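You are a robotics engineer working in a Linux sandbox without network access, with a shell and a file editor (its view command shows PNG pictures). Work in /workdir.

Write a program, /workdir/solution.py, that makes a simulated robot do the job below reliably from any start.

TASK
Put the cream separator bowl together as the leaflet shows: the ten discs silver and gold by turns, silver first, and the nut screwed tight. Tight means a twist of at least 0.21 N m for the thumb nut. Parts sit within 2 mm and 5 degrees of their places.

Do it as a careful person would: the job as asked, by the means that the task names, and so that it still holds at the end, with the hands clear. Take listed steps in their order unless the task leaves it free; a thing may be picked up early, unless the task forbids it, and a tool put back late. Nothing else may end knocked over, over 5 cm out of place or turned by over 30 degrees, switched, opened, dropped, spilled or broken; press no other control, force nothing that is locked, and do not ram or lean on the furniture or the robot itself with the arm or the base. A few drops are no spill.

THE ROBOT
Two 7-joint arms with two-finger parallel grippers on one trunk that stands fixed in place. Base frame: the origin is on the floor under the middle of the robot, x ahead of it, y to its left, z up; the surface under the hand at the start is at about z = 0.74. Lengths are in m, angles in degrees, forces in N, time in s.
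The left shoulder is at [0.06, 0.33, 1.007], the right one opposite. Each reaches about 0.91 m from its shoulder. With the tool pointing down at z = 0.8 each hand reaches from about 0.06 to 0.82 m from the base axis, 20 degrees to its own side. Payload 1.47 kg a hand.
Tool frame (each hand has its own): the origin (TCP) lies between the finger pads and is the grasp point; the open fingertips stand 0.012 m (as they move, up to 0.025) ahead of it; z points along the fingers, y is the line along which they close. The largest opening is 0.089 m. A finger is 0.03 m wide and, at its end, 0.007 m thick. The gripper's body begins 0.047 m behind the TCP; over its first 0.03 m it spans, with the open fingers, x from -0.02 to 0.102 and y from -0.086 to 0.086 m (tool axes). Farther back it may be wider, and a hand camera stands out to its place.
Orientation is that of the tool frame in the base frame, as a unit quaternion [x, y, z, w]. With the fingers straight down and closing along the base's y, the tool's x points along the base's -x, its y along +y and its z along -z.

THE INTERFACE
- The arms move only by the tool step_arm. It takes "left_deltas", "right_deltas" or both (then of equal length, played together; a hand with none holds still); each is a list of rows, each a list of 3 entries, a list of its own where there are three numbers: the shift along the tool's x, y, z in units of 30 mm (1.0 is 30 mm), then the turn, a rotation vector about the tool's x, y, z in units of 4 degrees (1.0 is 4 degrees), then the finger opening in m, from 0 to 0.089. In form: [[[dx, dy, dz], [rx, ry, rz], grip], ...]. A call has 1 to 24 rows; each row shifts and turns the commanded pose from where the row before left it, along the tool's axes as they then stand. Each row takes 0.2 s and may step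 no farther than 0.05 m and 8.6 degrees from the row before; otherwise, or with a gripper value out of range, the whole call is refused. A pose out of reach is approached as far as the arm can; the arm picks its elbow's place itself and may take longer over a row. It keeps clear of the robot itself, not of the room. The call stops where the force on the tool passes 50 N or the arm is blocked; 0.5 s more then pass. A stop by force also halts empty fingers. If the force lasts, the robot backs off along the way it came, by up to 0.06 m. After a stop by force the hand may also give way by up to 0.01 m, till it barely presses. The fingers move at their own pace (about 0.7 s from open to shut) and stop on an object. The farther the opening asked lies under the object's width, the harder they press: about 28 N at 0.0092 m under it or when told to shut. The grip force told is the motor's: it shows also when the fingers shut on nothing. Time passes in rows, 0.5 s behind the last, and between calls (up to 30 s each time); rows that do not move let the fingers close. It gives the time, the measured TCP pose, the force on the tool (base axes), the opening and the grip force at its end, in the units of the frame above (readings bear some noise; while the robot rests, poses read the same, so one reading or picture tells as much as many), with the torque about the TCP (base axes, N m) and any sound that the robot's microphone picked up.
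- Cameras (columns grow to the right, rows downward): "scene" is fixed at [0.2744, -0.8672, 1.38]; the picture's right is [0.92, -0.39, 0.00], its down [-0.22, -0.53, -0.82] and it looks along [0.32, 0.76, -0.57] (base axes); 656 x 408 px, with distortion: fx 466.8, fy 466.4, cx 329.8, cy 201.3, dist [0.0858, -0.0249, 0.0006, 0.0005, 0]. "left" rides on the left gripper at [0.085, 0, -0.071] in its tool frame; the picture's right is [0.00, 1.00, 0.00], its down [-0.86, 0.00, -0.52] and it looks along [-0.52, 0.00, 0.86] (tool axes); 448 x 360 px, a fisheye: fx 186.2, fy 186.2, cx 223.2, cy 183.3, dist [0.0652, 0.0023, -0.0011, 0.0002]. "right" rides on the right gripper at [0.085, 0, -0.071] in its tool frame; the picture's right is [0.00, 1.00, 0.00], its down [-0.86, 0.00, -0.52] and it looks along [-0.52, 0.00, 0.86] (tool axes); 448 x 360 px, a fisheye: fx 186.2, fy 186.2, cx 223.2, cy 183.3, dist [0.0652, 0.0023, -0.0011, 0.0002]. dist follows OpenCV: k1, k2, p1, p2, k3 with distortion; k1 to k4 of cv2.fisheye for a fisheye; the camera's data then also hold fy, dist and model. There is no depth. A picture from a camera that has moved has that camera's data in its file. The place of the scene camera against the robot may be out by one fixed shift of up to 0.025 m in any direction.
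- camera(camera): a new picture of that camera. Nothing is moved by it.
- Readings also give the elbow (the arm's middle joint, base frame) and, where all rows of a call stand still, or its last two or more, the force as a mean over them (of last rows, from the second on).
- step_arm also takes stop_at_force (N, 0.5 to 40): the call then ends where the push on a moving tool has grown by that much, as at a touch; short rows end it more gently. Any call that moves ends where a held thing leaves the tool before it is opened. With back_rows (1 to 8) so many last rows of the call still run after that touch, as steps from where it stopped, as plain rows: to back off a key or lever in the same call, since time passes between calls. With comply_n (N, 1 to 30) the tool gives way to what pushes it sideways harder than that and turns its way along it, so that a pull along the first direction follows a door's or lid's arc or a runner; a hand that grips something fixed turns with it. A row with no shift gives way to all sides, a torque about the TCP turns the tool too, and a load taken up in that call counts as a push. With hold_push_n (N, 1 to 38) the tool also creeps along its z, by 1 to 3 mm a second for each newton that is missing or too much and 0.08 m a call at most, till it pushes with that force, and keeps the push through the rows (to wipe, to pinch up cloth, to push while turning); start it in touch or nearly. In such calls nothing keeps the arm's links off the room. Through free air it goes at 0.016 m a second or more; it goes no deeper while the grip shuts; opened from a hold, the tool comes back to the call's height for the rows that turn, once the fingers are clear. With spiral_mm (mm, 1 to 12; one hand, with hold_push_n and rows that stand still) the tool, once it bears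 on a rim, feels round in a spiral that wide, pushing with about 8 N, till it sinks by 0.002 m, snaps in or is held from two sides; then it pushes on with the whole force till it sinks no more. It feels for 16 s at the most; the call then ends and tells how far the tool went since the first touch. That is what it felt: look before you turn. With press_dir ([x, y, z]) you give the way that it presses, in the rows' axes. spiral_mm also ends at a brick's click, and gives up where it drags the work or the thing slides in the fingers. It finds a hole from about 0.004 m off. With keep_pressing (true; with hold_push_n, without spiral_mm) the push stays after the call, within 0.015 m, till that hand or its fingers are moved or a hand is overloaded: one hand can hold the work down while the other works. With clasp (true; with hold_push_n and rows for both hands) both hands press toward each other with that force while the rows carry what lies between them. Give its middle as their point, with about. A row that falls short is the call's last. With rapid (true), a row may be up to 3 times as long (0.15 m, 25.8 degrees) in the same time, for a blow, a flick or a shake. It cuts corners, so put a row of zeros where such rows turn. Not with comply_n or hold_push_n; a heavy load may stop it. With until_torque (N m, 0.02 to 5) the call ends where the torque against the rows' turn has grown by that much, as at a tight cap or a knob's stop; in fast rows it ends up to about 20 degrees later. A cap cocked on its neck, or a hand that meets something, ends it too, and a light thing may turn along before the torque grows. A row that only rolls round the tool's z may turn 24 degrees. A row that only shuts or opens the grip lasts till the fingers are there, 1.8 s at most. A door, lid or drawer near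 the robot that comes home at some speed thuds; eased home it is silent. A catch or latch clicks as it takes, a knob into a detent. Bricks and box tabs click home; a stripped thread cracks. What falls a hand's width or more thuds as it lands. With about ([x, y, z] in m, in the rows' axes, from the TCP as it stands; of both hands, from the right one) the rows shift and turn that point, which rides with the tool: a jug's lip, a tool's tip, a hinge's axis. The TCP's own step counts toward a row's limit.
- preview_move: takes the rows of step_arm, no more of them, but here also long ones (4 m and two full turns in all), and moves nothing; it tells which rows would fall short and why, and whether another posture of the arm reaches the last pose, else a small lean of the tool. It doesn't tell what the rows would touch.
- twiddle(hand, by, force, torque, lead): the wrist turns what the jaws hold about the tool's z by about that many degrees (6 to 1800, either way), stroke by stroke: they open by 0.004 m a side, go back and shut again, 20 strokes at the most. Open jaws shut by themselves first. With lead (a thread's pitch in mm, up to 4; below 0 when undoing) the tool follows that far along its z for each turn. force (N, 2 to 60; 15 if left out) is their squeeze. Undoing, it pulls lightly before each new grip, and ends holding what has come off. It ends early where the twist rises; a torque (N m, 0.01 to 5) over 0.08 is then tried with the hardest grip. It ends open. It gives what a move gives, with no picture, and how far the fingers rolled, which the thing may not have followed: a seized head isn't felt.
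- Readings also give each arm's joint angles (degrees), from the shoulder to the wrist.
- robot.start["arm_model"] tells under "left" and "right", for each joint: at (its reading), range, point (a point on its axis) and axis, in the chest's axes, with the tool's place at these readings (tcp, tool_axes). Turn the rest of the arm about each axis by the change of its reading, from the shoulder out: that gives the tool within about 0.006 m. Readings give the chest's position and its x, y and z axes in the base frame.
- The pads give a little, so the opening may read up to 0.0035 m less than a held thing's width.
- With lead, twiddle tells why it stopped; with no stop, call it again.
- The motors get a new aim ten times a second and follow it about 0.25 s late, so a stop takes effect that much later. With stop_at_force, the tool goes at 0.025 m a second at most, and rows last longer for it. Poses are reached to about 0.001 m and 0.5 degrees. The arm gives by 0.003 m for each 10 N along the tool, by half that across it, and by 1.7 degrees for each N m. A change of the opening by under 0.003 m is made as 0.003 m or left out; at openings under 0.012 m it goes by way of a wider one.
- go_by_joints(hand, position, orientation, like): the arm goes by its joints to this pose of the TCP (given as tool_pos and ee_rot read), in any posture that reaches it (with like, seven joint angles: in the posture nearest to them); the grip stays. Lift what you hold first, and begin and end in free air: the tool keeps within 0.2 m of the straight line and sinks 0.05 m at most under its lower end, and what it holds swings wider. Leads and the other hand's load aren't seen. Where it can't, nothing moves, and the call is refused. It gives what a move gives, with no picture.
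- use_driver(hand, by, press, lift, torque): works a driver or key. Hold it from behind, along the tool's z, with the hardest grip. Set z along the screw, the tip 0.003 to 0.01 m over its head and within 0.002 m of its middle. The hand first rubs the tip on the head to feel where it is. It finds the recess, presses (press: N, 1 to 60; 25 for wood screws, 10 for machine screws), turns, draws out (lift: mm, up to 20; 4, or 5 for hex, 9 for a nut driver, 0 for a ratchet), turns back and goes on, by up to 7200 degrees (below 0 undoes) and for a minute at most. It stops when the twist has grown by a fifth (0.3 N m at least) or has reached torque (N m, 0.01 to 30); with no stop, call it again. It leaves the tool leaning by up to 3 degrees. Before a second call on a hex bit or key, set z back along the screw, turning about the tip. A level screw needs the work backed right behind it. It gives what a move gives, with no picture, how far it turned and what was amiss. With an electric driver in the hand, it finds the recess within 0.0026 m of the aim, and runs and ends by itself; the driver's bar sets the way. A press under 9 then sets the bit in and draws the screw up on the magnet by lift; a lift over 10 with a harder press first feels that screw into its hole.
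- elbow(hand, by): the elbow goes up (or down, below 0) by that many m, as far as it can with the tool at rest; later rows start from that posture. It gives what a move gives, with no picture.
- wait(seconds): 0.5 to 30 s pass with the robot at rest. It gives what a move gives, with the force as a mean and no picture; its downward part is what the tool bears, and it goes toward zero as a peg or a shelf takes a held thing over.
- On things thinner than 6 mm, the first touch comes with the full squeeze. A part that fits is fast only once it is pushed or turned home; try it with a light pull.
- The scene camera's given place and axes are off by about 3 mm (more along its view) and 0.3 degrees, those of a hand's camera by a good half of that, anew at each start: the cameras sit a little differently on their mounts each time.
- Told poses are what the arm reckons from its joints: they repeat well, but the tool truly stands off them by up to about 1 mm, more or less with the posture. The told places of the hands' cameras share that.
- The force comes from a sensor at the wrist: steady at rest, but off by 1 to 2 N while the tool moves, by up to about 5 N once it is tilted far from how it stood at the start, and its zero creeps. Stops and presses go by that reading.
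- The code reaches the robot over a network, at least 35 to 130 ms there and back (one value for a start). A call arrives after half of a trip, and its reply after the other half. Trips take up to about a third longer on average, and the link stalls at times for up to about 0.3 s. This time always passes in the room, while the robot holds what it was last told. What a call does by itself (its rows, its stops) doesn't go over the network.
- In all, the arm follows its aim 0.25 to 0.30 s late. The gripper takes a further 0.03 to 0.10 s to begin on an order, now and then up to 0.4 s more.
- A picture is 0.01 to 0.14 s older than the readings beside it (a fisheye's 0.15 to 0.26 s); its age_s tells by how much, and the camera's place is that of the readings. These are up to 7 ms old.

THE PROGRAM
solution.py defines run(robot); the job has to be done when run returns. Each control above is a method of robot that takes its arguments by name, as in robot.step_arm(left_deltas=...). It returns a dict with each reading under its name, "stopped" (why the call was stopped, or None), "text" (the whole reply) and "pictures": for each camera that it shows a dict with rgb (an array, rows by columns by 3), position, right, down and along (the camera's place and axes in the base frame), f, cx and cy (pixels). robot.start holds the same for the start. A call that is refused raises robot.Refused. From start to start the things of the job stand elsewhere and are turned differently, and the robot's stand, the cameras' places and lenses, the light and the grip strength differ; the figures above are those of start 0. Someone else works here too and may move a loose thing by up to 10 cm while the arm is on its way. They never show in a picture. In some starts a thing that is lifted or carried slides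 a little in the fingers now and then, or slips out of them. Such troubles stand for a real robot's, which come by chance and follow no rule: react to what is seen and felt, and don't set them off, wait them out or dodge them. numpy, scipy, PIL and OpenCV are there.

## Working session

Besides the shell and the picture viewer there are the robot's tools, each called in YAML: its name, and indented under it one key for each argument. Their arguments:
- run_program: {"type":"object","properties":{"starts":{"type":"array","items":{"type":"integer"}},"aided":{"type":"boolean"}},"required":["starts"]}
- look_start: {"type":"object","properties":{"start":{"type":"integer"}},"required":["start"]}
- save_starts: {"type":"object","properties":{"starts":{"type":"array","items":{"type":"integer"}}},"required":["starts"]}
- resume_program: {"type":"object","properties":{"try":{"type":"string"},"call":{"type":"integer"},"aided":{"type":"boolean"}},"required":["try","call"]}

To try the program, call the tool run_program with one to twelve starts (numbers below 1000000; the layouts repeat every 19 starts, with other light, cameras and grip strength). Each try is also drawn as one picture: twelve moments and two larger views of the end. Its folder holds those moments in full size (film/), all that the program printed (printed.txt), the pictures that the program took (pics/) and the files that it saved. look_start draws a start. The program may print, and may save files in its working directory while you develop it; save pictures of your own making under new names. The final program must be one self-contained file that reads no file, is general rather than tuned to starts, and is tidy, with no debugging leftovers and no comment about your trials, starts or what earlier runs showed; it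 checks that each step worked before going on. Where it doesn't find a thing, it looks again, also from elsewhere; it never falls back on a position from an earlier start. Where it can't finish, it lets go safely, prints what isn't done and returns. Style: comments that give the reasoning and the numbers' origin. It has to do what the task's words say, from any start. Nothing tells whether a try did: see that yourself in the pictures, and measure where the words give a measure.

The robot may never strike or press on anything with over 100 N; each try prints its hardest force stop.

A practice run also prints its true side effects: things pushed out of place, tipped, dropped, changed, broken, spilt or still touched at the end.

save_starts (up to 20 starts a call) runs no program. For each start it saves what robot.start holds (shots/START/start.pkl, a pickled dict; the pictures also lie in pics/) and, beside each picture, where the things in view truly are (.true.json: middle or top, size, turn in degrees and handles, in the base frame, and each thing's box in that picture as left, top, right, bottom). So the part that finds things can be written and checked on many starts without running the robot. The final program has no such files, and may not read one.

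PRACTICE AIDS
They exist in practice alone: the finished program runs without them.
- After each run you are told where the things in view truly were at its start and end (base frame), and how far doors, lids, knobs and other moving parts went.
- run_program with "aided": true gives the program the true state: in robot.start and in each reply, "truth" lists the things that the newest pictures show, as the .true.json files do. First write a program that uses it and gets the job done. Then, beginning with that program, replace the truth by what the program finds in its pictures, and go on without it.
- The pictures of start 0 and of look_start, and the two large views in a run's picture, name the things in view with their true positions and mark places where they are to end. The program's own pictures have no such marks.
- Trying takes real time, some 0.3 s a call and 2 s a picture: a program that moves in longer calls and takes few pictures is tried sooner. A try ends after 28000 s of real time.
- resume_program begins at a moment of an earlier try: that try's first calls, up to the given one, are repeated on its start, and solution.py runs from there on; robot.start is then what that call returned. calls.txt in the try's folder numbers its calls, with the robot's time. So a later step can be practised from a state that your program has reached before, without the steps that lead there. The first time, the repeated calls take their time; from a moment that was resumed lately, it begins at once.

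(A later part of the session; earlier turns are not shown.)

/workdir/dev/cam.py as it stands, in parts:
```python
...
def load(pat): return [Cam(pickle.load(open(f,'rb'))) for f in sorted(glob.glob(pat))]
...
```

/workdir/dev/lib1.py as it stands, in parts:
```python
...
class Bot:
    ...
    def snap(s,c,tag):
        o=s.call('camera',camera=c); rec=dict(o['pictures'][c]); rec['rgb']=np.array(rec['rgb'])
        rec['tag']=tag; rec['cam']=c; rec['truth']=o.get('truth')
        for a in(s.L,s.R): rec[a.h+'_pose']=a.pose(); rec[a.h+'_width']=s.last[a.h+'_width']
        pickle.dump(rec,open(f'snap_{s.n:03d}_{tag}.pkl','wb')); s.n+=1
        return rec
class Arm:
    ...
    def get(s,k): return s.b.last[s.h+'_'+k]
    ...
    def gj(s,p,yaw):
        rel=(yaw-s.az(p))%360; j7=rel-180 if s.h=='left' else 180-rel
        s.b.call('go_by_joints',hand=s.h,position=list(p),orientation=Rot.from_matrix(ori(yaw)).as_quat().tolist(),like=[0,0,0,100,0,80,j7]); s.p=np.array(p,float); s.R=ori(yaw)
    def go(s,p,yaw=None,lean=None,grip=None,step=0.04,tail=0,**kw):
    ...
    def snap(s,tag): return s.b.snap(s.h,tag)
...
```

View /workdir/v/a.png

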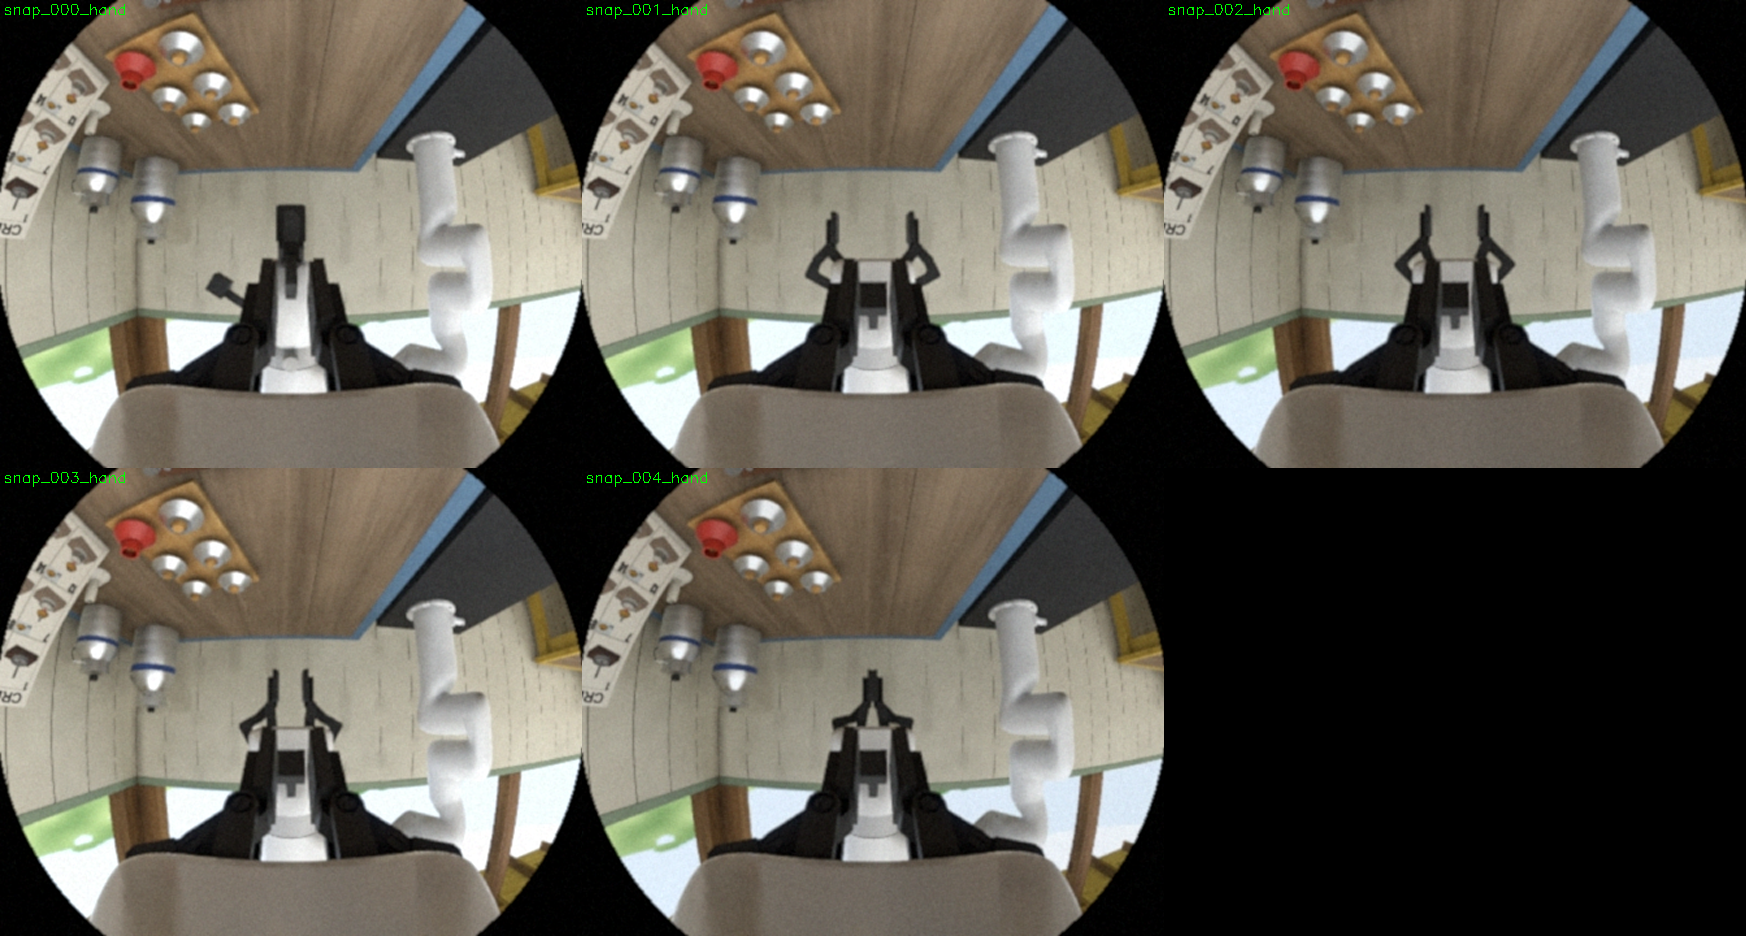

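```bash
cd /workdir; ls; ls dev runs; cat dev/lib1.py; cat dev/e7.py; tail -15 runs/008_start0/calls.txt
```

```text
dev
pics
runs
shots
solution.py
start0
up.py
v
dev:
cam.py
e1.py
e2.py
e3.py
e4.py
e5.py
e6.py
e7.py
fit0.py
lib0.py
lib1.py
m1.py
mont.py

runs:
002_start0
003_start0
004_start0
005_start0
006_start0
007_start0
008_start0
009_start0
import numpy as np, cv2, pickle, time
from scipy.spatial.transform import Rotation as Rot
DOWN=np.array([[-1.,0,0],[0,1,0],[0,0,-1]])
def Rz(d): return Rot.from_euler('z',d,degrees=True).as_matrix()
def Ry(d): return Rot.from_euler('y',d,degrees=True).as_matrix()
def ori(yaw,lean=0): return Rz(yaw)@Ry(lean)@DOWN
def tip(w): return np.interp(w,[0,.018,.032,.045,.06,.075,.089],[.0241,.0252,.0249,.0236,.0209,.0172,.0122])
class Bot:
    def __init__(s,robot):
        s.r=robot; s.last=dict(robot.start); s.n=0
        s.L=Arm(s,'left'); s.R=Arm(s,'right')
    def call(s,name,**kw):
        o=getattr(s.r,name)(**kw); s.last.update(o); return o
    def snap(s,c,tag):
        o=s.call('camera',camera=c); rec=dict(o['pictures'][c]); rec['rgb']=np.array(rec['rgb'])
        rec['tag']=tag; rec['cam']=c; rec['truth']=o.get('truth')
        for a in(s.L,s.R): rec[a.h+'_pose']=a.pose(); rec[a.h+'_width']=s.last[a.h+'_width']
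        pickle.dump(rec,open(f'snap_{s.n:03d}_{tag}.pkl','wb')); s.n+=1
        return rec
class Arm:
    def __init__(s,b,h):
        s.b=b;s.h=h;s.sh=np.array([0.06,0.33 if h=='left' else -0.33]); s.sync(); s.grip=min(0.089,b.last[h+'_width']+1e-4)
    def get(s,k): return s.b.last[s.h+'_'+k]
    def pose(s): return np.array(s.get('tool_pos'),float),Rot.from_quat(s.get('ee_rot')).as_matrix()
    def sync(s): s.p,s.R=s.pose()
    def az(s,p): return np.degrees(np.arctan2(p[1]-s.sh[1],p[0]-s.sh[0]))
    def ang(s,p,R):
        yaw=np.degrees(np.arctan2(-R[0,1],R[1,1])); z=Rz(-yaw)@R[:,2]
        return s.az(p)+(yaw-s.az(p))%360,np.degrees(np.arctan2(-z[0],-z[2]))
    def gj(s,p,yaw):
        rel=(yaw-s.az(p))%360; j7=rel-180 if s.h=='left' else 180-rel
        s.b.call('go_by_joints',hand=s.h,position=list(p),orientation=Rot.from_matrix(ori(yaw)).as_quat().tolist(),like=[0,0,0,100,0,80,j7]); s.p=np.array(p,float); s.R=ori(yaw)
    def go(s,p,yaw=None,lean=None,grip=None,step=0.04,tail=0,**kw):
        p=np.array(p,float); y0,l0=s.ang(s.p,s.R)
        y1=y0 if yaw is None else s.az(p)+(yaw-s.az(p))%360; l1=l0 if lean is None else lean
        if grip is not None: s.grip=grip
        n=max(1,int(np.ceil(max(np.linalg.norm(p-s.p)/step,np.hypot(y1-y0,l1-l0)/7.5))))
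        rows=[];q,Q=s.p,s.R
        for i in range(1,n+1):
            u=i/n; q2=s.p+(p-s.p)*u; Q2=ori(y0+(y1-y0)*u,l0+(l1-l0)*u)
            rows.append([(Q.T@(q2-q)/0.03).tolist(),(np.degrees(Rot.from_matrix(Q.T@Q2).as_rotvec())/4).tolist(),s.grip]); q,Q=q2,Q2
        rows+=[[[0,0,0],[0,0,0],s.grip]]*tail
        s.p,s.R=q,Q
        for i in range(0,len(rows),24):
            o=s.b.call('step_arm',**{s.h+'_deltas':rows[i:i+24]},**kw)
            if o['stopped']: s.sync(); print('   STOP',o['stopped'][:50],s.get('tool_pos'),s.get('ft_force')); break
        ex=[l for l in o['text'].split('\n') if not l.startswith(('t:','left_','right_','chest','left joints','right joints','stopped'))]
        if ex: print('   TEXT',ex)
        e=s.pose()[0]-s.p
        if np.linalg.norm(e)>0.003: print('   OFF',np.round(e*1000,1),s.get('joint angles')); s.sync()
        return o
    def fine(s,p):
        for i in range(4):
            e=np.array(p)-s.pose()[0]
            if np.hypot(*e[:2])<0.0003 and abs(e[2])<0.0006: break
            s.go(s.p+0.6*e)
        s.p=np.array(p,float)
    def dz(s,d,**kw): return s.go(s.p+[0,0,d],**kw)
    def jaw(s,w):
        o=s.go(s.p,grip=w); print('   jaw',w,s.get('width'),s.get('gripper_force'),s.get('ft_force'),s.get('tool_pos')); return o
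    def snap(s,tag): return s.b.snap(s.h,tag)
def thing(T,name): return [t for t in T if t['name']==name]
def show(b,name):
    for t in thing(b.last['truth'],name): print('   TRUE',name,t['centre'],t['size'],t['tilt'],t['foot_top_z'])
def run(robot):
    b=Bot(robot); a=b.R; a.grip=0.022
    def rep(o):
        print(o['t'],a.get('tool_pos'),a.get('width'),a.get('gripper_force'),a.get('ft_force'),a.get('ft_torque'),a.get('joint angles')[6],'|',o['stopped'],[l for l in o['text'].split('\n') if not l.startswith(('t:','left_','right_','chest'))],[k for k in o if not k.startswith(('left_','right_','chest'))])
        a.snap('n'); print('   ',[(t['centre'],t['yaw'],t['tilt'],t['foot_top_z']) for t in b.last['truth'] if t['name'] in('thumb nut','bowl hood')])
    for by in (180,360,720,1800,1800):
        o=b.call('twiddle',hand='right',by=by,force=20,torque=0.3,lead=1.5); rep(o)
315 439.8 s step_arm
316 439.9 s camera
317 441.9 s step_arm
318 443.9 s step_arm
319 445.3 s step_arm
320 446.7 s step_arm
321 448.1 s step_arm
322 449.0 s step_arm
323 449.8 s step_arm
324 450.6 s step_arm
325 451.4 s step_arm
326 451.4 s camera
327 454.4 s step_arm
328 454.4 s camera
329 454.5 s camera
```

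```bash
cd /workdir; cat dev/cam.py; cat dev/e5.py; cat dev/e6.py; cat dev/fit0.py
```

```text
import numpy as np, cv2, pickle, glob
from scipy.spatial.transform import Rotation as Rot
from scipy.optimize import least_squares
from scipy import ndimage as ndi
class Cam:
    def __init__(s,p):
        s.p=p; s.rgb=p['rgb']; s.o=np.array(p['position'],float)
        A=np.array([p['right'],p['down'],p['along']],float).T
        u,_,v=np.linalg.svd(A); s.A=u@v
        s.f=np.array([p['f'],p['fy']]); s.c=np.array([p['cx'],p['cy']]); s.k=np.array(p['dist']); s.fish=p['model']=='fisheye'
    def proj(s,P,d=None):
        X=(np.asarray(P,float)-s.o)@s.A
        if d is not None: X=(X-d[:3])@Rot.from_rotvec(d[3:]).as_matrix()
        if s.fish:
            r=np.hypot(X[...,0],X[...,1])+1e-12; t=np.arctan2(r,X[...,2]); t2=t*t; k=s.k
            g=t*(1+t2*(k[0]+t2*(k[1]+t2*(k[2]+t2*k[3]))))/r
            return X[...,:2]*g[...,None]*s.f+s.c
        x,y=X[...,0]/X[...,2],X[...,1]/X[...,2]; r2=x*x+y*y;k=s.k
        g=1+r2*(k[0]+r2*(k[1]+r2*k[4]))
        return np.stack([x*g+2*k[2]*x*y+k[3]*(r2+2*x*x),y*g+k[2]*(r2+2*y*y)+2*k[3]*x*y],-1)*s.f+s.c
    def ray(s,uv):
        uv=np.asarray(uv,float).reshape(-1,1,2); K=np.array([[s.f[0],0,s.c[0]],[0,s.f[1],s.c[1]],[0,0,1]])
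        n=(cv2.fisheye.undistortPoints(uv,K,s.k) if s.fish else cv2.undistortPoints(uv,K,s.k)).reshape(-1,2)
        v=np.c_[n,np.ones(len(n))]@s.A.T
        return v/np.linalg.norm(v,axis=1)[:,None]
    def hit(s,uv,z):
        v=s.ray(uv); return s.o+v*((z-s.o[2])/v[:,2])[:,None]
    def plane(s,z,cx,cy,half,res):
        g=np.arange(-half,half,res); X,Y=np.meshgrid(cx-g,cy-g,indexing='ij')
        uv=s.proj(np.stack([X,Y,X*0+z],-1)).astype(np.float32)
        return cv2.remap(s.rgb,uv[...,0],uv[...,1],cv2.INTER_CUBIC)
    def side(s,cx,cy,z0,z1,half,res):
        # picture laid on the vertical plane through the axis, facing the camera
        n=s.o[:2]-[cx,cy]; n/=np.linalg.norm(n); t=np.array([-n[1],n[0]])
        Z,U=np.meshgrid(np.arange(z1,z0,-res),np.arange(-half,half,res),indexing='ij')
        uv=s.proj(np.stack([cx+U*t[0],cy+U*t[1],Z],-1)).astype(np.float32)
        return cv2.remap(s.rgb,uv[...,0],uv[...,1],cv2.INTER_CUBIC)
def tri(cs,uvs):
    M=np.zeros((3,3));b=np.zeros(3)
    for c,uv in zip(cs,uvs):
        v=c.ray(uv)[0];Q=np.eye(3)-np.outer(v,v);M+=Q;b+=Q@c.o
    P=np.linalg.solve(M,b); return P,[np.round(c.proj(P)-uv,1) for c,uv in zip(cs,uvs)]
def load(pat): return [Cam(pickle.load(open(f,'rb'))) for f in sorted(glob.glob(pat))]
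def circ(x,y,z,r,n=90):
    a=np.arange(n)*2*np.pi/n
    return np.stack([x+r*np.cos(a),y+r*np.sin(a),z+0*a],-1)
import json
def loadpng(f):
    p=json.load(open(f[:-4]+'.json')); p['rgb']=cv2.imread(f)[...,::-1].copy(); return Cam(p)
def run(robot):
    b=Bot(robot); T=robot.start['truth']; B=np.array([0.5093,-0.0996])
    b.L.gj([0.42,0.33,1.0],45); b.R.gj([0.42,-0.33,1.0],-45)
    a=b.R; t=thing(T,'rubber ring')[0]; c=np.array(t['centre']); c[2]=0.7575; yaw=t['yaw']; lean=35
    R=ori(yaw,lean); corner=np.array([-0.015,0,0.0245])
    off=-0.0357*R[:,1]-0.0018*(-Rz(yaw)[:,0])+[0,0,-0.005]-R@corner   # TCP from ring centre
    a.go([0.55,-0.2,0.95],yaw,lean,grip=0.018)
    a.go(c+off+[0,0,0.03]); a.snap('ring'); b.snap('scene','ring')
    a.go(c+off,step=0.005,stop_at_force=5); a.fine(c+off); a.snap('ring')
    a.jaw(0.0); a.snap('ring')
    a.dz(0.03,step=0.01); a.snap('ring'); show(b,'rubber ring'); b.snap('scene','ring')
    a.go(np.r_[c[:2],0.89]+off); a.go(np.r_[B,0.89]+off); a.snap('ring'); show(b,'rubber ring')
    a.go(np.r_[B,0.83]+off,step=0.01);a.snap('ring');b.snap('scene','ring')
    a.go(np.r_[B,0.785]+off,step=0.003,stop_at_force=3); a.snap('ring'); show(b,'rubber ring');b.snap('scene','ring')
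    a.dz(0.001); a.jaw(0.016); a.snap('ring'); show(b,'rubber ring')
    a.dz(0.1,step=0.01); a.snap('ring'); show(b,'rubber ring')
    a.go([0.42,-0.33,1.0],-45,0)
def run(robot):
    b=Bot(robot); B=np.array([0.5093,-0.0996])
    S=[(0.522, 0.203), (0.541, 0.12), (0.56, 0.036), (0.604, 0.222), (0.623, 0.138)]
    G=[(0.477, -0.272), (0.448, -0.353), (0.42, -0.434), (0.556, -0.299), (0.528, -0.38)]
    b.R.go([0.42,-0.08,1.05],90,-55)
    for yaw,w in((180,0.089),(90,0.089),(90,0.06),(90,0.03),(90,0.0)):
        b.L.go([0.42,0.12,0.98],yaw,0,grip=w,tail=3); b.R.snap('hand')
    b.R.go([0.42,-0.33,1.0],-45,0)
    def home(a): a.go([0.42,0.25*np.sign(a.sh[1]),0.96])
    def move(a,name,c,yaw,wopen,w,ztip,zplace,yaw2,rel,snap=True,guard=4,lean=0,zc=0.93,zhi=0.93):
        print('==',name)
        o=-ori(yaw,lean)[:,2]*(tip(w)-0.006)+[0,0,0.006]; o2=-ori(yaw2,lean)[:,2]*(tip(w)-0.006)+[0,0,0.006]
        a.go(np.r_[c,zhi-0.02]+o,yaw,lean,grip=wopen)
        a.go(np.r_[c,ztip+0.04]+o,step=0.025)
        a.go(np.r_[c,ztip]+o,step=0.005,stop_at_force=5); a.fine(np.r_[c,ztip]+o)
        if snap: a.snap(name)
        a.jaw(w-0.010); a.dz(0.03,step=0.005); a.go(np.r_[c,zhi-0.02]+o); a.go(np.r_[(c+B)/2,zc-0.02]+o)
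        a.go(np.r_[B,zc-0.02]+o2,yaw2); a.fine(np.r_[B,zc-0.02]+o2)
        if snap: a.snap(name)
        a.go(np.r_[B,zplace]+o2,step=0.005,stop_at_force=guard)
        if snap: a.snap(name)
        if rel is None: return
        a.jaw(rel); a.go(np.r_[B,0.90]+o2,step=0.02); a.snap(name+'_done')
        T=[t for t in thing(b.last['truth'],name) if np.hypot(*(np.array(t['centre'][:2])-B))<0.05]
        if T: t=max(T,key=lambda t:t['centre'][2]); print('   TRUE',t['centre'],t['tilt'],t['foot_top_z'])
        home(a)
    move(b.L,'disc carrier',(0.801,0.147),166,0.04,0.021,0.785,0.820,140,0.035,lean=25,zc=0.95,zhi=0.86)
    for i in range(5):
        move(b.L,'silver disc',S[i],30,0.074,0.06,0.758,0.8005,30,0.068,snap=i in(0,4))
        move(b.R,'gold disc',G[i],-30,0.074,0.06,0.758,0.8005,-30,0.068,snap=i in(0,4))
    move(b.L,'necked disc',(0.642,0.054),30,0.045,0.027,0.783,0.825,30,0.04)
    move(b.R,'bowl hood',(0.737,-0.457),-40,0.055,0.036,0.8015,0.835,-30,0.05,zc=0.97,zhi=0.88)
    move(b.R,'thumb nut',(0.644,-0.323),-30,0.05,0.032,0.744,0.860,-30,None)
    b.snap('scene','s'); show(b,'thumb nut')
from cam import *
def solid(profile):
    m=np.zeros((1500,600),np.uint8); cv2.fillPoly(m,[np.round(np.array(profile)*10).astype(np.int32)],1)
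    return cv2.erode(m,np.ones((7,7),np.uint8),borderType=cv2.BORDER_REPLICATE)
def visible(m,P,o):
    # P,o in part frame, mm
    v=o-P; v/=np.linalg.norm(v,axis=1)[:,None]
    Q=P[:,None]+v[:,None]*np.arange(1,130,.7)[None,:,None]
    r=(np.hypot(Q[...,0],Q[...,1])*10).astype(int); z=(Q[...,2]*10).astype(int)
    ok=(r<600)&(z>=0)&(z<1500)
    return ~(m[np.clip(z,0,1499),np.clip(r,0,599)]*ok).any(1)
HM=np.ones((360,448),np.uint8)
cv2.fillPoly(HM,[np.array([[0,360],[0,285],[108,258],[139,205],[152,205],[165,243],[152,290],[296,290],[283,243],[296,205],[311,205],[340,258],[448,285],[448,360]])],0)
def search(c,uv,n,L):
    if not hasattr(c,'im'): c.im=cv2.GaussianBlur(c.rgb.astype(np.float32),(0,0),0.6)
    s=np.arange(-L-1,L+1.01,0.25); t=np.c_[-n[:,1],n[:,0]]; a=0
    for k in(-1,0,1):
        Q=(uv[:,None]+n[:,None]*s[None,:,None]+t[:,None]*k).astype(np.float32)
        a=a+cv2.remap(c.im,Q[...,0],Q[...,1],cv2.INTER_CUBIC)/3
    g=np.linalg.norm(a[:,4:]-a[:,:-4],axis=2); s=s[2:-2]
    pk=(g[:,1:-1]>=g[:,2:])&(g[:,1:-1]>g[:,:-2])
    sc=g[:,1:-1]*pk*np.exp(-.5*(s[1:-1]/L)**2); i=sc.argmax(1)+1; k=np.arange(len(uv))
    y0,y1,y2=g[k,i-1],g[k,i],g[k,i+1]
    return s[i]+0.25*np.clip(.5*(y0-y2)/np.minimum(y0-2*y1+y2,-1e-6),-1,1),y1*(sc.max(1)>0)
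def fit(views,parts,Ls=(3,2,1.5,1.2,1.2),z0=0.74,d0=None,dsig=1):
    # parts: dict name-> dict(xy, prof, circles [(r,z)], lines [(r,z0,z1)], views idx)
    x=[np.zeros(6) if d0 is None else d0]; off={};k=6
    for nm,p in parts.items():
        off[nm]=k; v=np.r_[p['xy'],np.ravel(p['circles']),[l[0] for l in p.get('lines',[])]]; x.append(v); k+=len(v); p['m']=solid(p['prof'])
    x=np.concatenate(x); x0=x.copy(); sig=np.ones(len(x))*2; sig[:3]=1.5*dsig; sig[3:6]=0.2*dsig
    for nm,p in parts.items():
        sig[off[nm]:off[nm]+2]=p.get('sxy',10)
        for j,(a,b) in p.get('fix',{}).items(): sig[off[nm]+2+2*j]=a; sig[off[nm]+3+2*j]=b
    D=lambda x:np.r_[x[:3]/1000,np.radians(x[3:6])]
    def pts(x,nm,c,e=0):
        p=parts[nm];o=off[nm];cx,cy=x[o:o+2];out=[];ids=[]
        for j in range(len(p['circles'])):
            r,z=x[o+2+2*j:o+4+2*j]; n=int(p['circles'][j][0]*2.5)+10; a=np.arange(n)*2*np.pi/n+e
            out.append(np.c_[r*np.cos(a),r*np.sin(a),z+0*a]); ids+=[j]*n
        for j,l in enumerate(p.get('lines',[])):
            r=x[o+2+2*len(p['circles'])+j]; v=c.o[:2]*1000-[cx,cy]; az=np.arctan2(v[1],v[0]); da=np.arccos(min(1,r/np.linalg.norm(v)))
            z=np.arange(l[1],l[2],2.)+e
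            for sg in(-1,1): out.append(np.c_[r*np.cos(az+sg*da)+0*z,r*np.sin(az+sg*da)+0*z,z]); ids+=[100+j]*len(z)
        return np.vstack(out),np.array([cx,cy,z0*1000]),np.array(ids)
    for L in Ls:
        obs=[]
        for nm,p in parts.items():
            for i in p['views']:
                c=views[i]; P,ce,ids=pts(x,nm,c); P2=pts(x,nm,c,1e-3)[0]
                uv=c.proj((P+ce)/1000,D(x)); t=c.proj((P2+ce)/1000,D(x))-uv; t/=np.linalg.norm(t,axis=1)[:,None]; n=np.c_[-t[:,1],t[:,0]]
                ok=visible(p['m'],pts(x0,nm,c)[0],c.o*1000-ce)&(np.linalg.norm(uv-c.c,axis=1)<175)
                ok&=HM[np.clip(uv[:,1],0,359).astype(int),np.clip(uv[:,0],0,447).astype(int)]>0
                d,g=search(c,uv,n,L); ok&=g>5
                obs.append((nm,c,ok,(uv+n*d[:,None])[ok],n[ok],np.minimum(g[ok]/20,1),ids[ok]))
        def res(x):
            r=[]
            for nm,c,ok,q,n,w,ids in obs:
                P,ce,_=pts(x,nm,c); r.append(((c.proj((P[ok]+ce)/1000,D(x))-q)*n).sum(1)*w/0.4)
            e=np.concatenate(r); e=np.sign(e)*np.sqrt(np.log1p(e*e))
            return np.r_[e,(x-x0)/sig]
        x=least_squares(res,x).x
    print('cam',np.round(x[:6],2))
    for nm,p in parts.items():
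        o=off[nm]; print(nm,np.round(x[o:o+2],2))
        for j in list(range(len(p['circles'])))+[100+j for j in range(len(p.get('lines',[])))]:
            e=[];W=[]
            for nm2,c,ok,q,n,w,ids in obs:
                if nm2==nm:
                    P,ce,_=pts(x,nm,c); e+=list(((c.proj((P[ok]+ce)/1000,D(x))-q)*n).sum(1)[ids==j]);W+=list(w[ids==j])
            print('   ',j,np.round(x[o+2+2*j:o+4+2*j],2) if j<100 else np.round(x[o+2+2*len(p['circles'])+j-100],2),len(e),'med',np.round(np.median(np.abs(e)),2) if e else 0,'w',np.round(np.mean(W),2) if W else 0)
    ims=[]
    for nm,c,ok,q,n,w,ids in obs:
        P,ce,_=pts(x,nm,c); uv=c.proj((P[ok]+ce)/1000,D(x))
        if len(uv)==0: continue
        m=(uv.max(0)+uv.min(0))/2; s=380/(np.ptp(uv,axis=0).max()+10)
        M=np.array([[s,0,200-s*m[0]],[0,s,200-s*m[1]]]); im=cv2.warpAffine(c.rgb[...,::-1],M,(400,400),flags=cv2.INTER_CUBIC)
        for u in uv: cv2.circle(im,tuple(np.round(M@np.r_[u,1]).astype(int)),1,(0,255,0),-1)
        ims.append(im)
    return x,ims
def sheet(ims,f,cols=4):
    ims=list(ims)
    while len(ims)%cols: ims.append(ims[0]*0)
    cv2.imwrite(f,np.vstack([np.hstack(ims[j:j+cols]) for j in range(0,len(ims),cols)]))
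```

resume_program:
  try: "008_start0"
  call: 329
  aided: true

```text
start 0: the program ran to its end; ended at 639 s after 10 calls; force stops 0; side effects: none; picture: runs/010_start0/film.png
truly, at the start (base frame, m): rubber ring middle [0.648, -0.135, 0.757], turned -98.0 degrees; disc carrier middle [0.801, 0.147, 0.769], turned 79.0 degrees; silver disc middle [0.522, 0.203, 0.771], turned -77.0 degrees; gold disc middle [0.477, -0.272, 0.771], turned -109.0 degrees; silver disc middle [0.541, 0.12, 0.771], turned -77.0 degrees; gold disc middle [0.448, -0.353, 0.771], turned -109.0 degrees; silver disc middle [0.56, 0.036, 0.771], turned -77.0 degrees; gold disc middle [0.42, -0.434, 0.771], turned -109.0 degrees; silver disc middle [0.604, 0.222, 0.771], turned -77.0 degrees; gold disc middle [0.556, -0.299, 0.771], turned -109.0 degrees; silver disc middle [0.623, 0.138, 0.771], turned -77.0 degrees; gold disc middle [0.528, -0.38, 0.771], turned -109.0 degrees; necked disc middle [0.642, 0.054, 0.777], turned -77.0 degrees; bowl hood middle [0.737, -0.457, 0.775], turned 84.0 degrees; thumb nut middle [0.644, -0.323, 0.747], turned 18.0 degrees; peg board middle [0.488, -0.367, 0.763], turned -109.0 degrees
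truly, at the end (base frame, m): rubber ring middle [0.51, -0.1, 0.777], turned -100.0 degrees; disc carrier middle [0.509, -0.1, 0.807], turned 54.0 degrees; silver disc middle [0.509, -0.1, 0.789], turned -75.0 degrees; gold disc middle [0.509, -0.1, 0.792], turned -107.0 degrees; silver disc middle [0.509, -0.1, 0.795], turned -76.0 degrees; gold disc middle [0.509, -0.1, 0.798], turned -109.0 degrees; silver disc middle [0.519, 0.001, 0.754], turned 38.0 degrees; gold disc middle [0.509, -0.1, 0.801], turned -106.0 degrees; silver disc middle [0.464, 0.032, 0.748], turned 58.0 degrees; gold disc middle [0.509, -0.1, 0.804], turned -109.0 degrees; silver disc middle [0.454, 0.017, 0.761], turned -1.0 degrees; gold disc middle [0.509, -0.1, 0.807], turned -109.0 degrees; necked disc middle [0.584, -0.041, 0.76], turned 53.0 degrees; bowl hood middle [0.509, -0.1, 0.814], turned 94.0 degrees; thumb nut middle [0.51, -0.1, 0.857], turned 21.0 degrees; ring rest middle [0.649, -0.135, 0.748], turned -98.0 degrees
462.9 [0.51, -0.0996, 0.8892] 0.0476 0.0 [-0.4, 0.1, -0.6] [-0.02, -0.07, 0.02] 51.2 | None ['fingers rolled: 180.0', 'strokes: 2'] ['stopped', 'text', 't', 'fingers rolled', 'strokes', 'truth', 'pictures']
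    [([0.509, -0.1, 0.815], 94.0, 0, [0.779, 0.85]), ([0.51, -0.1, 0.867], -164.0, 0, [0.86, 0.874])]
492.6 [0.51, -0.0998, 0.8877] 0.0473 0.1 [-0.1, 0.1, -0.5] [-0.02, -0.04, 0.01] 50.1 | None ['fingers rolled: 360.0', 'strokes: 4'] ['stopped', 'text', 't', 'fingers rolled', 'strokes', 'truth', 'pictures']
    [([0.509, -0.1, 0.815], 94.0, 0, [0.779, 0.85]), ([0.51, -0.1, 0.865], -164.0, 0, [0.858, 0.872])]
545.2 [0.5103, -0.0993, 0.8849] 0.0473 0.2 [0.1, 0.4, -0.7] [-0.06, 0.0, 0.0] 50.0 | None ['fingers rolled: 720.0', 'strokes: 6'] ['stopped', 'text', 't', 'fingers rolled', 'strokes', 'truth', 'pictures']
    [([0.509, -0.1, 0.815], 94.0, 0, [0.779, 0.85]), ([0.51, -0.1, 0.861], -165.0, 0, [0.854, 0.868])]
616.7 [0.5099, -0.1, 0.8819] 0.0469 0.1 [-0.2, 0.3, -0.9] [-0.05, -0.05, 0.02] -5.1 | the twist at the wrist rose to the torque asked for ['fingers rolled: 901.0', 'strokes: 8', 'stopped: the twist at the wrist rose to the torque asked for'] ['stopped', 'text', 't', 'fingers rolled', 'strokes', 'truth', 'pictures']
    [([0.509, -0.1, 0.814], 94.0, 0, [0.779, 0.85]), ([0.51, -0.1, 0.857], 22.0, 0, [0.85, 0.864])]
638.8 [0.5104, -0.1, 0.8817] 0.0476 0.1 [-0.1, -0.2, -0.6] [0.02, -0.03, 0.01] 52.9 | the twist at the wrist rose to the torque asked for ['fingers rolled: 58.0', 'strokes: 4', 'stopped: the twist at the wrist rose to the torque asked for'] ['stopped', 'text', 't', 'fingers rolled', 'strokes', 'truth', 'pictures']
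    [([0.509, -0.1, 0.814], 94.0, 0, [0.779, 0.85]), ([0.51, -0.1, 0.857], 21.0, 0, [0.85, 0.864])]
```

```bash
cd /workdir; cat > /tmp/a.py <<'E'
import pickle,json,glob,numpy as np
for k in range(19):
    s=pickle.load(open(f'shots/{k}/start.pkl','rb'))
    print(k,s['chest position'],s['chest axes'][0],s['left_tool_pos'],s['right_tool_pos'])
print(s.keys()); print(s['arm_model']['left'])
f=sorted(glob.glob('shots/0/pics/*.true.json')); print(f)
t=json.load(open(f[-1])); print(type(t), t if len(str(t))<1500 else str(t)[:900]); 
E
python /tmp/a.py; cat dev/mont.py
```

```text
0 [0.0, 0.0001, 1.0069] [1.0, 0.0004, 0.0] [0.3787, 0.0998, 1.0649] [0.3755, -0.2695, 1.071]
1 [0.0001, -0.0, 1.007] [1.0, 0.0004, 0.0] [0.3822, 0.0863, 1.1126] [0.435, -0.2508, 1.1045]
2 [-0.0002, -0.0001, 1.007] [1.0, 0.0004, 0.0] [0.4286, 0.1749, 1.0338] [0.4444, -0.2206, 1.0646]
3 [0.0, 0.0, 1.0071] [1.0, 0.0004, 0.0] [0.4385, 0.1475, 1.0562] [0.4092, -0.2154, 1.0421]
4 [0.0, 0.0002, 1.0068] [1.0, 0.0, 0.0] [0.4162, 0.2022, 1.0499] [0.3474, -0.1821, 1.1188]
5 [-0.0, 0.0001, 1.007] [1.0, 0.0004, 0.0] [0.4175, 0.1999, 1.0518] [0.4237, -0.187, 1.0415]
6 [0.0001, -0.0001, 1.007] [1.0, 0.0, 0.0] [0.3704, 0.1261, 1.0966] [0.3633, -0.1473, 1.1097]
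7 [0.0001, 0.0002, 1.0068] [1.0, 0.0004, 0.0] [0.3674, 0.1348, 1.1417] [0.3612, -0.1513, 1.102]
8 [0.0002, 0.0, 1.0071] [1.0, 0.0004, 0.0] [0.381, 0.0894, 1.126] [0.3929, -0.245, 1.0682]
9 [-0.0001, 0.0001, 1.007] [1.0, 0.0004, 0.0] [0.3713, 0.1261, 1.1219] [0.4065, -0.222, 1.0453]
10 [-0.0002, -0.0001, 1.0066] [1.0, 0.0004, 0.0] [0.4374, 0.1511, 1.0395] [0.3689, -0.1325, 1.085]
11 [-0.0, -0.0001, 1.0069] [1.0, 0.0004, 0.0] [0.3358, 0.6204, 1.1164] [0.4584, -0.6582, 1.0832]
12 [0.0, 0.0, 1.0071] [1.0, 0.0004, 0.0] [0.5052, 0.0863, 1.0718] [0.3882, -0.2524, 1.0767]
13 [0.0001, 0.0002, 1.0072] [1.0, 0.0004, 0.0] [0.3844, 0.0761, 1.1029] [0.414, -0.3372, 1.0649]
14 [0.0002, -0.0001, 1.0069] [1.0, 0.0004, 0.0] [0.3709, 0.1253, 1.1353] [0.3633, -0.1463, 1.0882]
15 [-0.0001, 0.0, 1.0068] [1.0, 0.0004, 0.0] [0.3781, 0.5734, 1.0685] [0.3306, -0.2087, 1.1353]
16 [0.0001, -0.0001, 1.007] [1.0, 0.0004, 0.0] [0.4435, 0.1318, 1.0342] [0.4164, -0.2014, 1.0802]
17 [0.0002, -0.0, 1.0069] [1.0, 0.0004, 0.0] [0.4228, 0.1879, 1.0845] [0.3671, -0.1369, 1.133]
18 [-0.0001, 0.0002, 1.007] [1.0, 0.0004, 0.0] [0.3653, 0.1407, 1.1189] [0.3676, -0.1368, 1.1239]
dict_keys(['stopped', 'text', 't', 'left_tool_pos', 'left_ee_rot', 'left_ft_force', 'left_ft_torque', 'left_width', 'left_gripper_force', 'left_joint angles', 'left_elbow', 'right_tool_pos', 'right_ee_rot', 'right_ft_force', 'right_ft_torque', 'right_width', 'right_gripper_force', 'right_joint angles', 'right_elbow', 'chest position', 'chest axes', 'pictures', 'arm_model'])
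{'at': [62.54, -24.43, -23.12, 113.43, -9.41, 89.38, -138.55], 'range': [[-175.0, 175.0], [-116.0, 118.0], [-175.0, 175.0], [-3.0, 181.0], [-175.0, 175.0], [-95.0, 178.0], [-175.0, 175.0]], 'point': [[0.06, 0.33, 0.0], [0.06, 0.33, 0.0], [0.0041, 0.4375, 0.2668], [0.0427, 0.408, 0.2867], [0.3086, 0.1903, 0.3587], [0.3086, 0.1903, 0.3587], [0.3655, 0.1402, 0.2616]], 'axis': [[0.0, 0.0, -1.0], [0.8873, 0.4611, 0.0], [0.1907, -0.367, -0.9105], [0.6512, 0.7414, -0.1624], [-0.7499, 0.6615, 0.013], [0.6615, 0.7499, 0.001], [0.0009, -0.0022, 1.0]], 'slides': [False, False, False, False, False, False, False], 'tcp': [0.3653, 0.1405, 0.1118], 'tool_axes': [[-1.0, -0.0005, 0.0009], [-0.0005, 1.0, 0.0022], [-0.0009, 0.0022, -1.0]]}
['shots/0/pics/000_left.true.json', 'shots/0/pics/000_right.true.json', 'shots/0/pics/000_scene.true.json']
<class 'dict'> {'time_s': 0.0, 'things': [{'name': 'rubber ring', 'centre': [0.648, -0.135, 0.757], 'size': [0.078, 0.078, 0.003], 'yaw': -98.0, 'tilt': 0, 'foot_top_z': [0.756, 0.759], 'box': [337, 212, 372, 235]}, {'name': 'disc carrier', 'centre': [0.801, 0.147, 0.769], 'size': [0.06, 0.06, 0.059], 'yaw': 79.0, 'tilt': 0, 'foot_top_z': [0.74, 0.799], 'box': [350, 138, 362, 160]}, {'name': 'silver disc', 'centre': [0.522, 0.203, 0.771], 'size': [0.06, 0.06, 0.017], 'yaw': -77.0, 'tilt': 0, 'foot_top_z': [0.763, 0.78], 'box': [249, 153, 268, 168]}, {'name': 'gold disc', 'centre': [0.477, -0.272, 0.771], 'size': [0.06, 0.06, 0.017], 'yaw': -109.0, 'tilt': 0, 'foot_top_z': [0.763, 0.78], 'box': [287, 271, 319, 296]}, {'name': 'silver disc', 'centre': [0.541, 0.12, 0.771], 'size': [0.06, 0.06, 0.017], 'yaw': -77.0, 'tilt': 0, 'foot_top_z': [0.763, 0.78], 'box': [261, 166, 285, 182]}, {'name': 'gold disc'
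import sys,pickle,glob,cv2,numpy as np
# usage: mont.py out scale cols crop(l,t,r,b or -) files...
out,s,cols,crop=sys.argv[1],float(sys.argv[2]),int(sys.argv[3]),sys.argv[4]
ims=[]
for f in sys.argv[5:]:
    im=pickle.load(open(f,'rb'))['rgb'][...,::-1] if f.endswith('pkl') else cv2.imread(f)
    if crop!='-':
        l,t,r,b=map(int,crop.split(',')); im=im[t:b,l:r]
    im=cv2.resize(im,None,fx=s,fy=s,interpolation=cv2.INTER_CUBIC)
    cv2.putText(im,f.split('/')[-1][:-4],(3,14),0,0.5,(0,255,0),1)
    ims.append(im)
H=max(i.shape[0] for i in ims);W=max(i.shape[1] for i in ims)
ims=[cv2.copyMakeBorder(i,0,H-i.shape[0],0,W-i.shape[1],0) for i in ims]
while len(ims)%cols: ims.append(ims[0]*0)
cv2.imwrite(out,np.vstack([np.hstack(ims[j:j+cols]) for j in range(0,len(ims),cols)]))
```

```bash
cd /workdir; cat > dev/e8.py <<'E'
def run(robot):
    b=Bot(robot)
    b.L.gj([0.42,0.36,1.03],-70); b.R.gj([0.42,-0.40,1.03],70)
    print(b.L.get('joint angles'),b.R.get('joint angles'))
    for a,pts in((b.L,[(0.42,0.36),(0.64,0.32),(0.60,0.10),(0.42,0.12),(0.45,-0.06)]),(b.R,[(0.42,-0.40),(0.64,-0.42),(0.64,-0.22),(0.42,-0.2),(0.5,-0.02)])):
        for p in pts:
            a.go([*p,1.03],tail=0); a.snap('s'); print(a.get('tool_pos'),a.get('joint angles'))
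        a.go([*pts[0],1.03])
    b.snap('scene','sc')
E
cat dev/lib1.py dev/e8.py > solution.py
```

```text
(no output)
```

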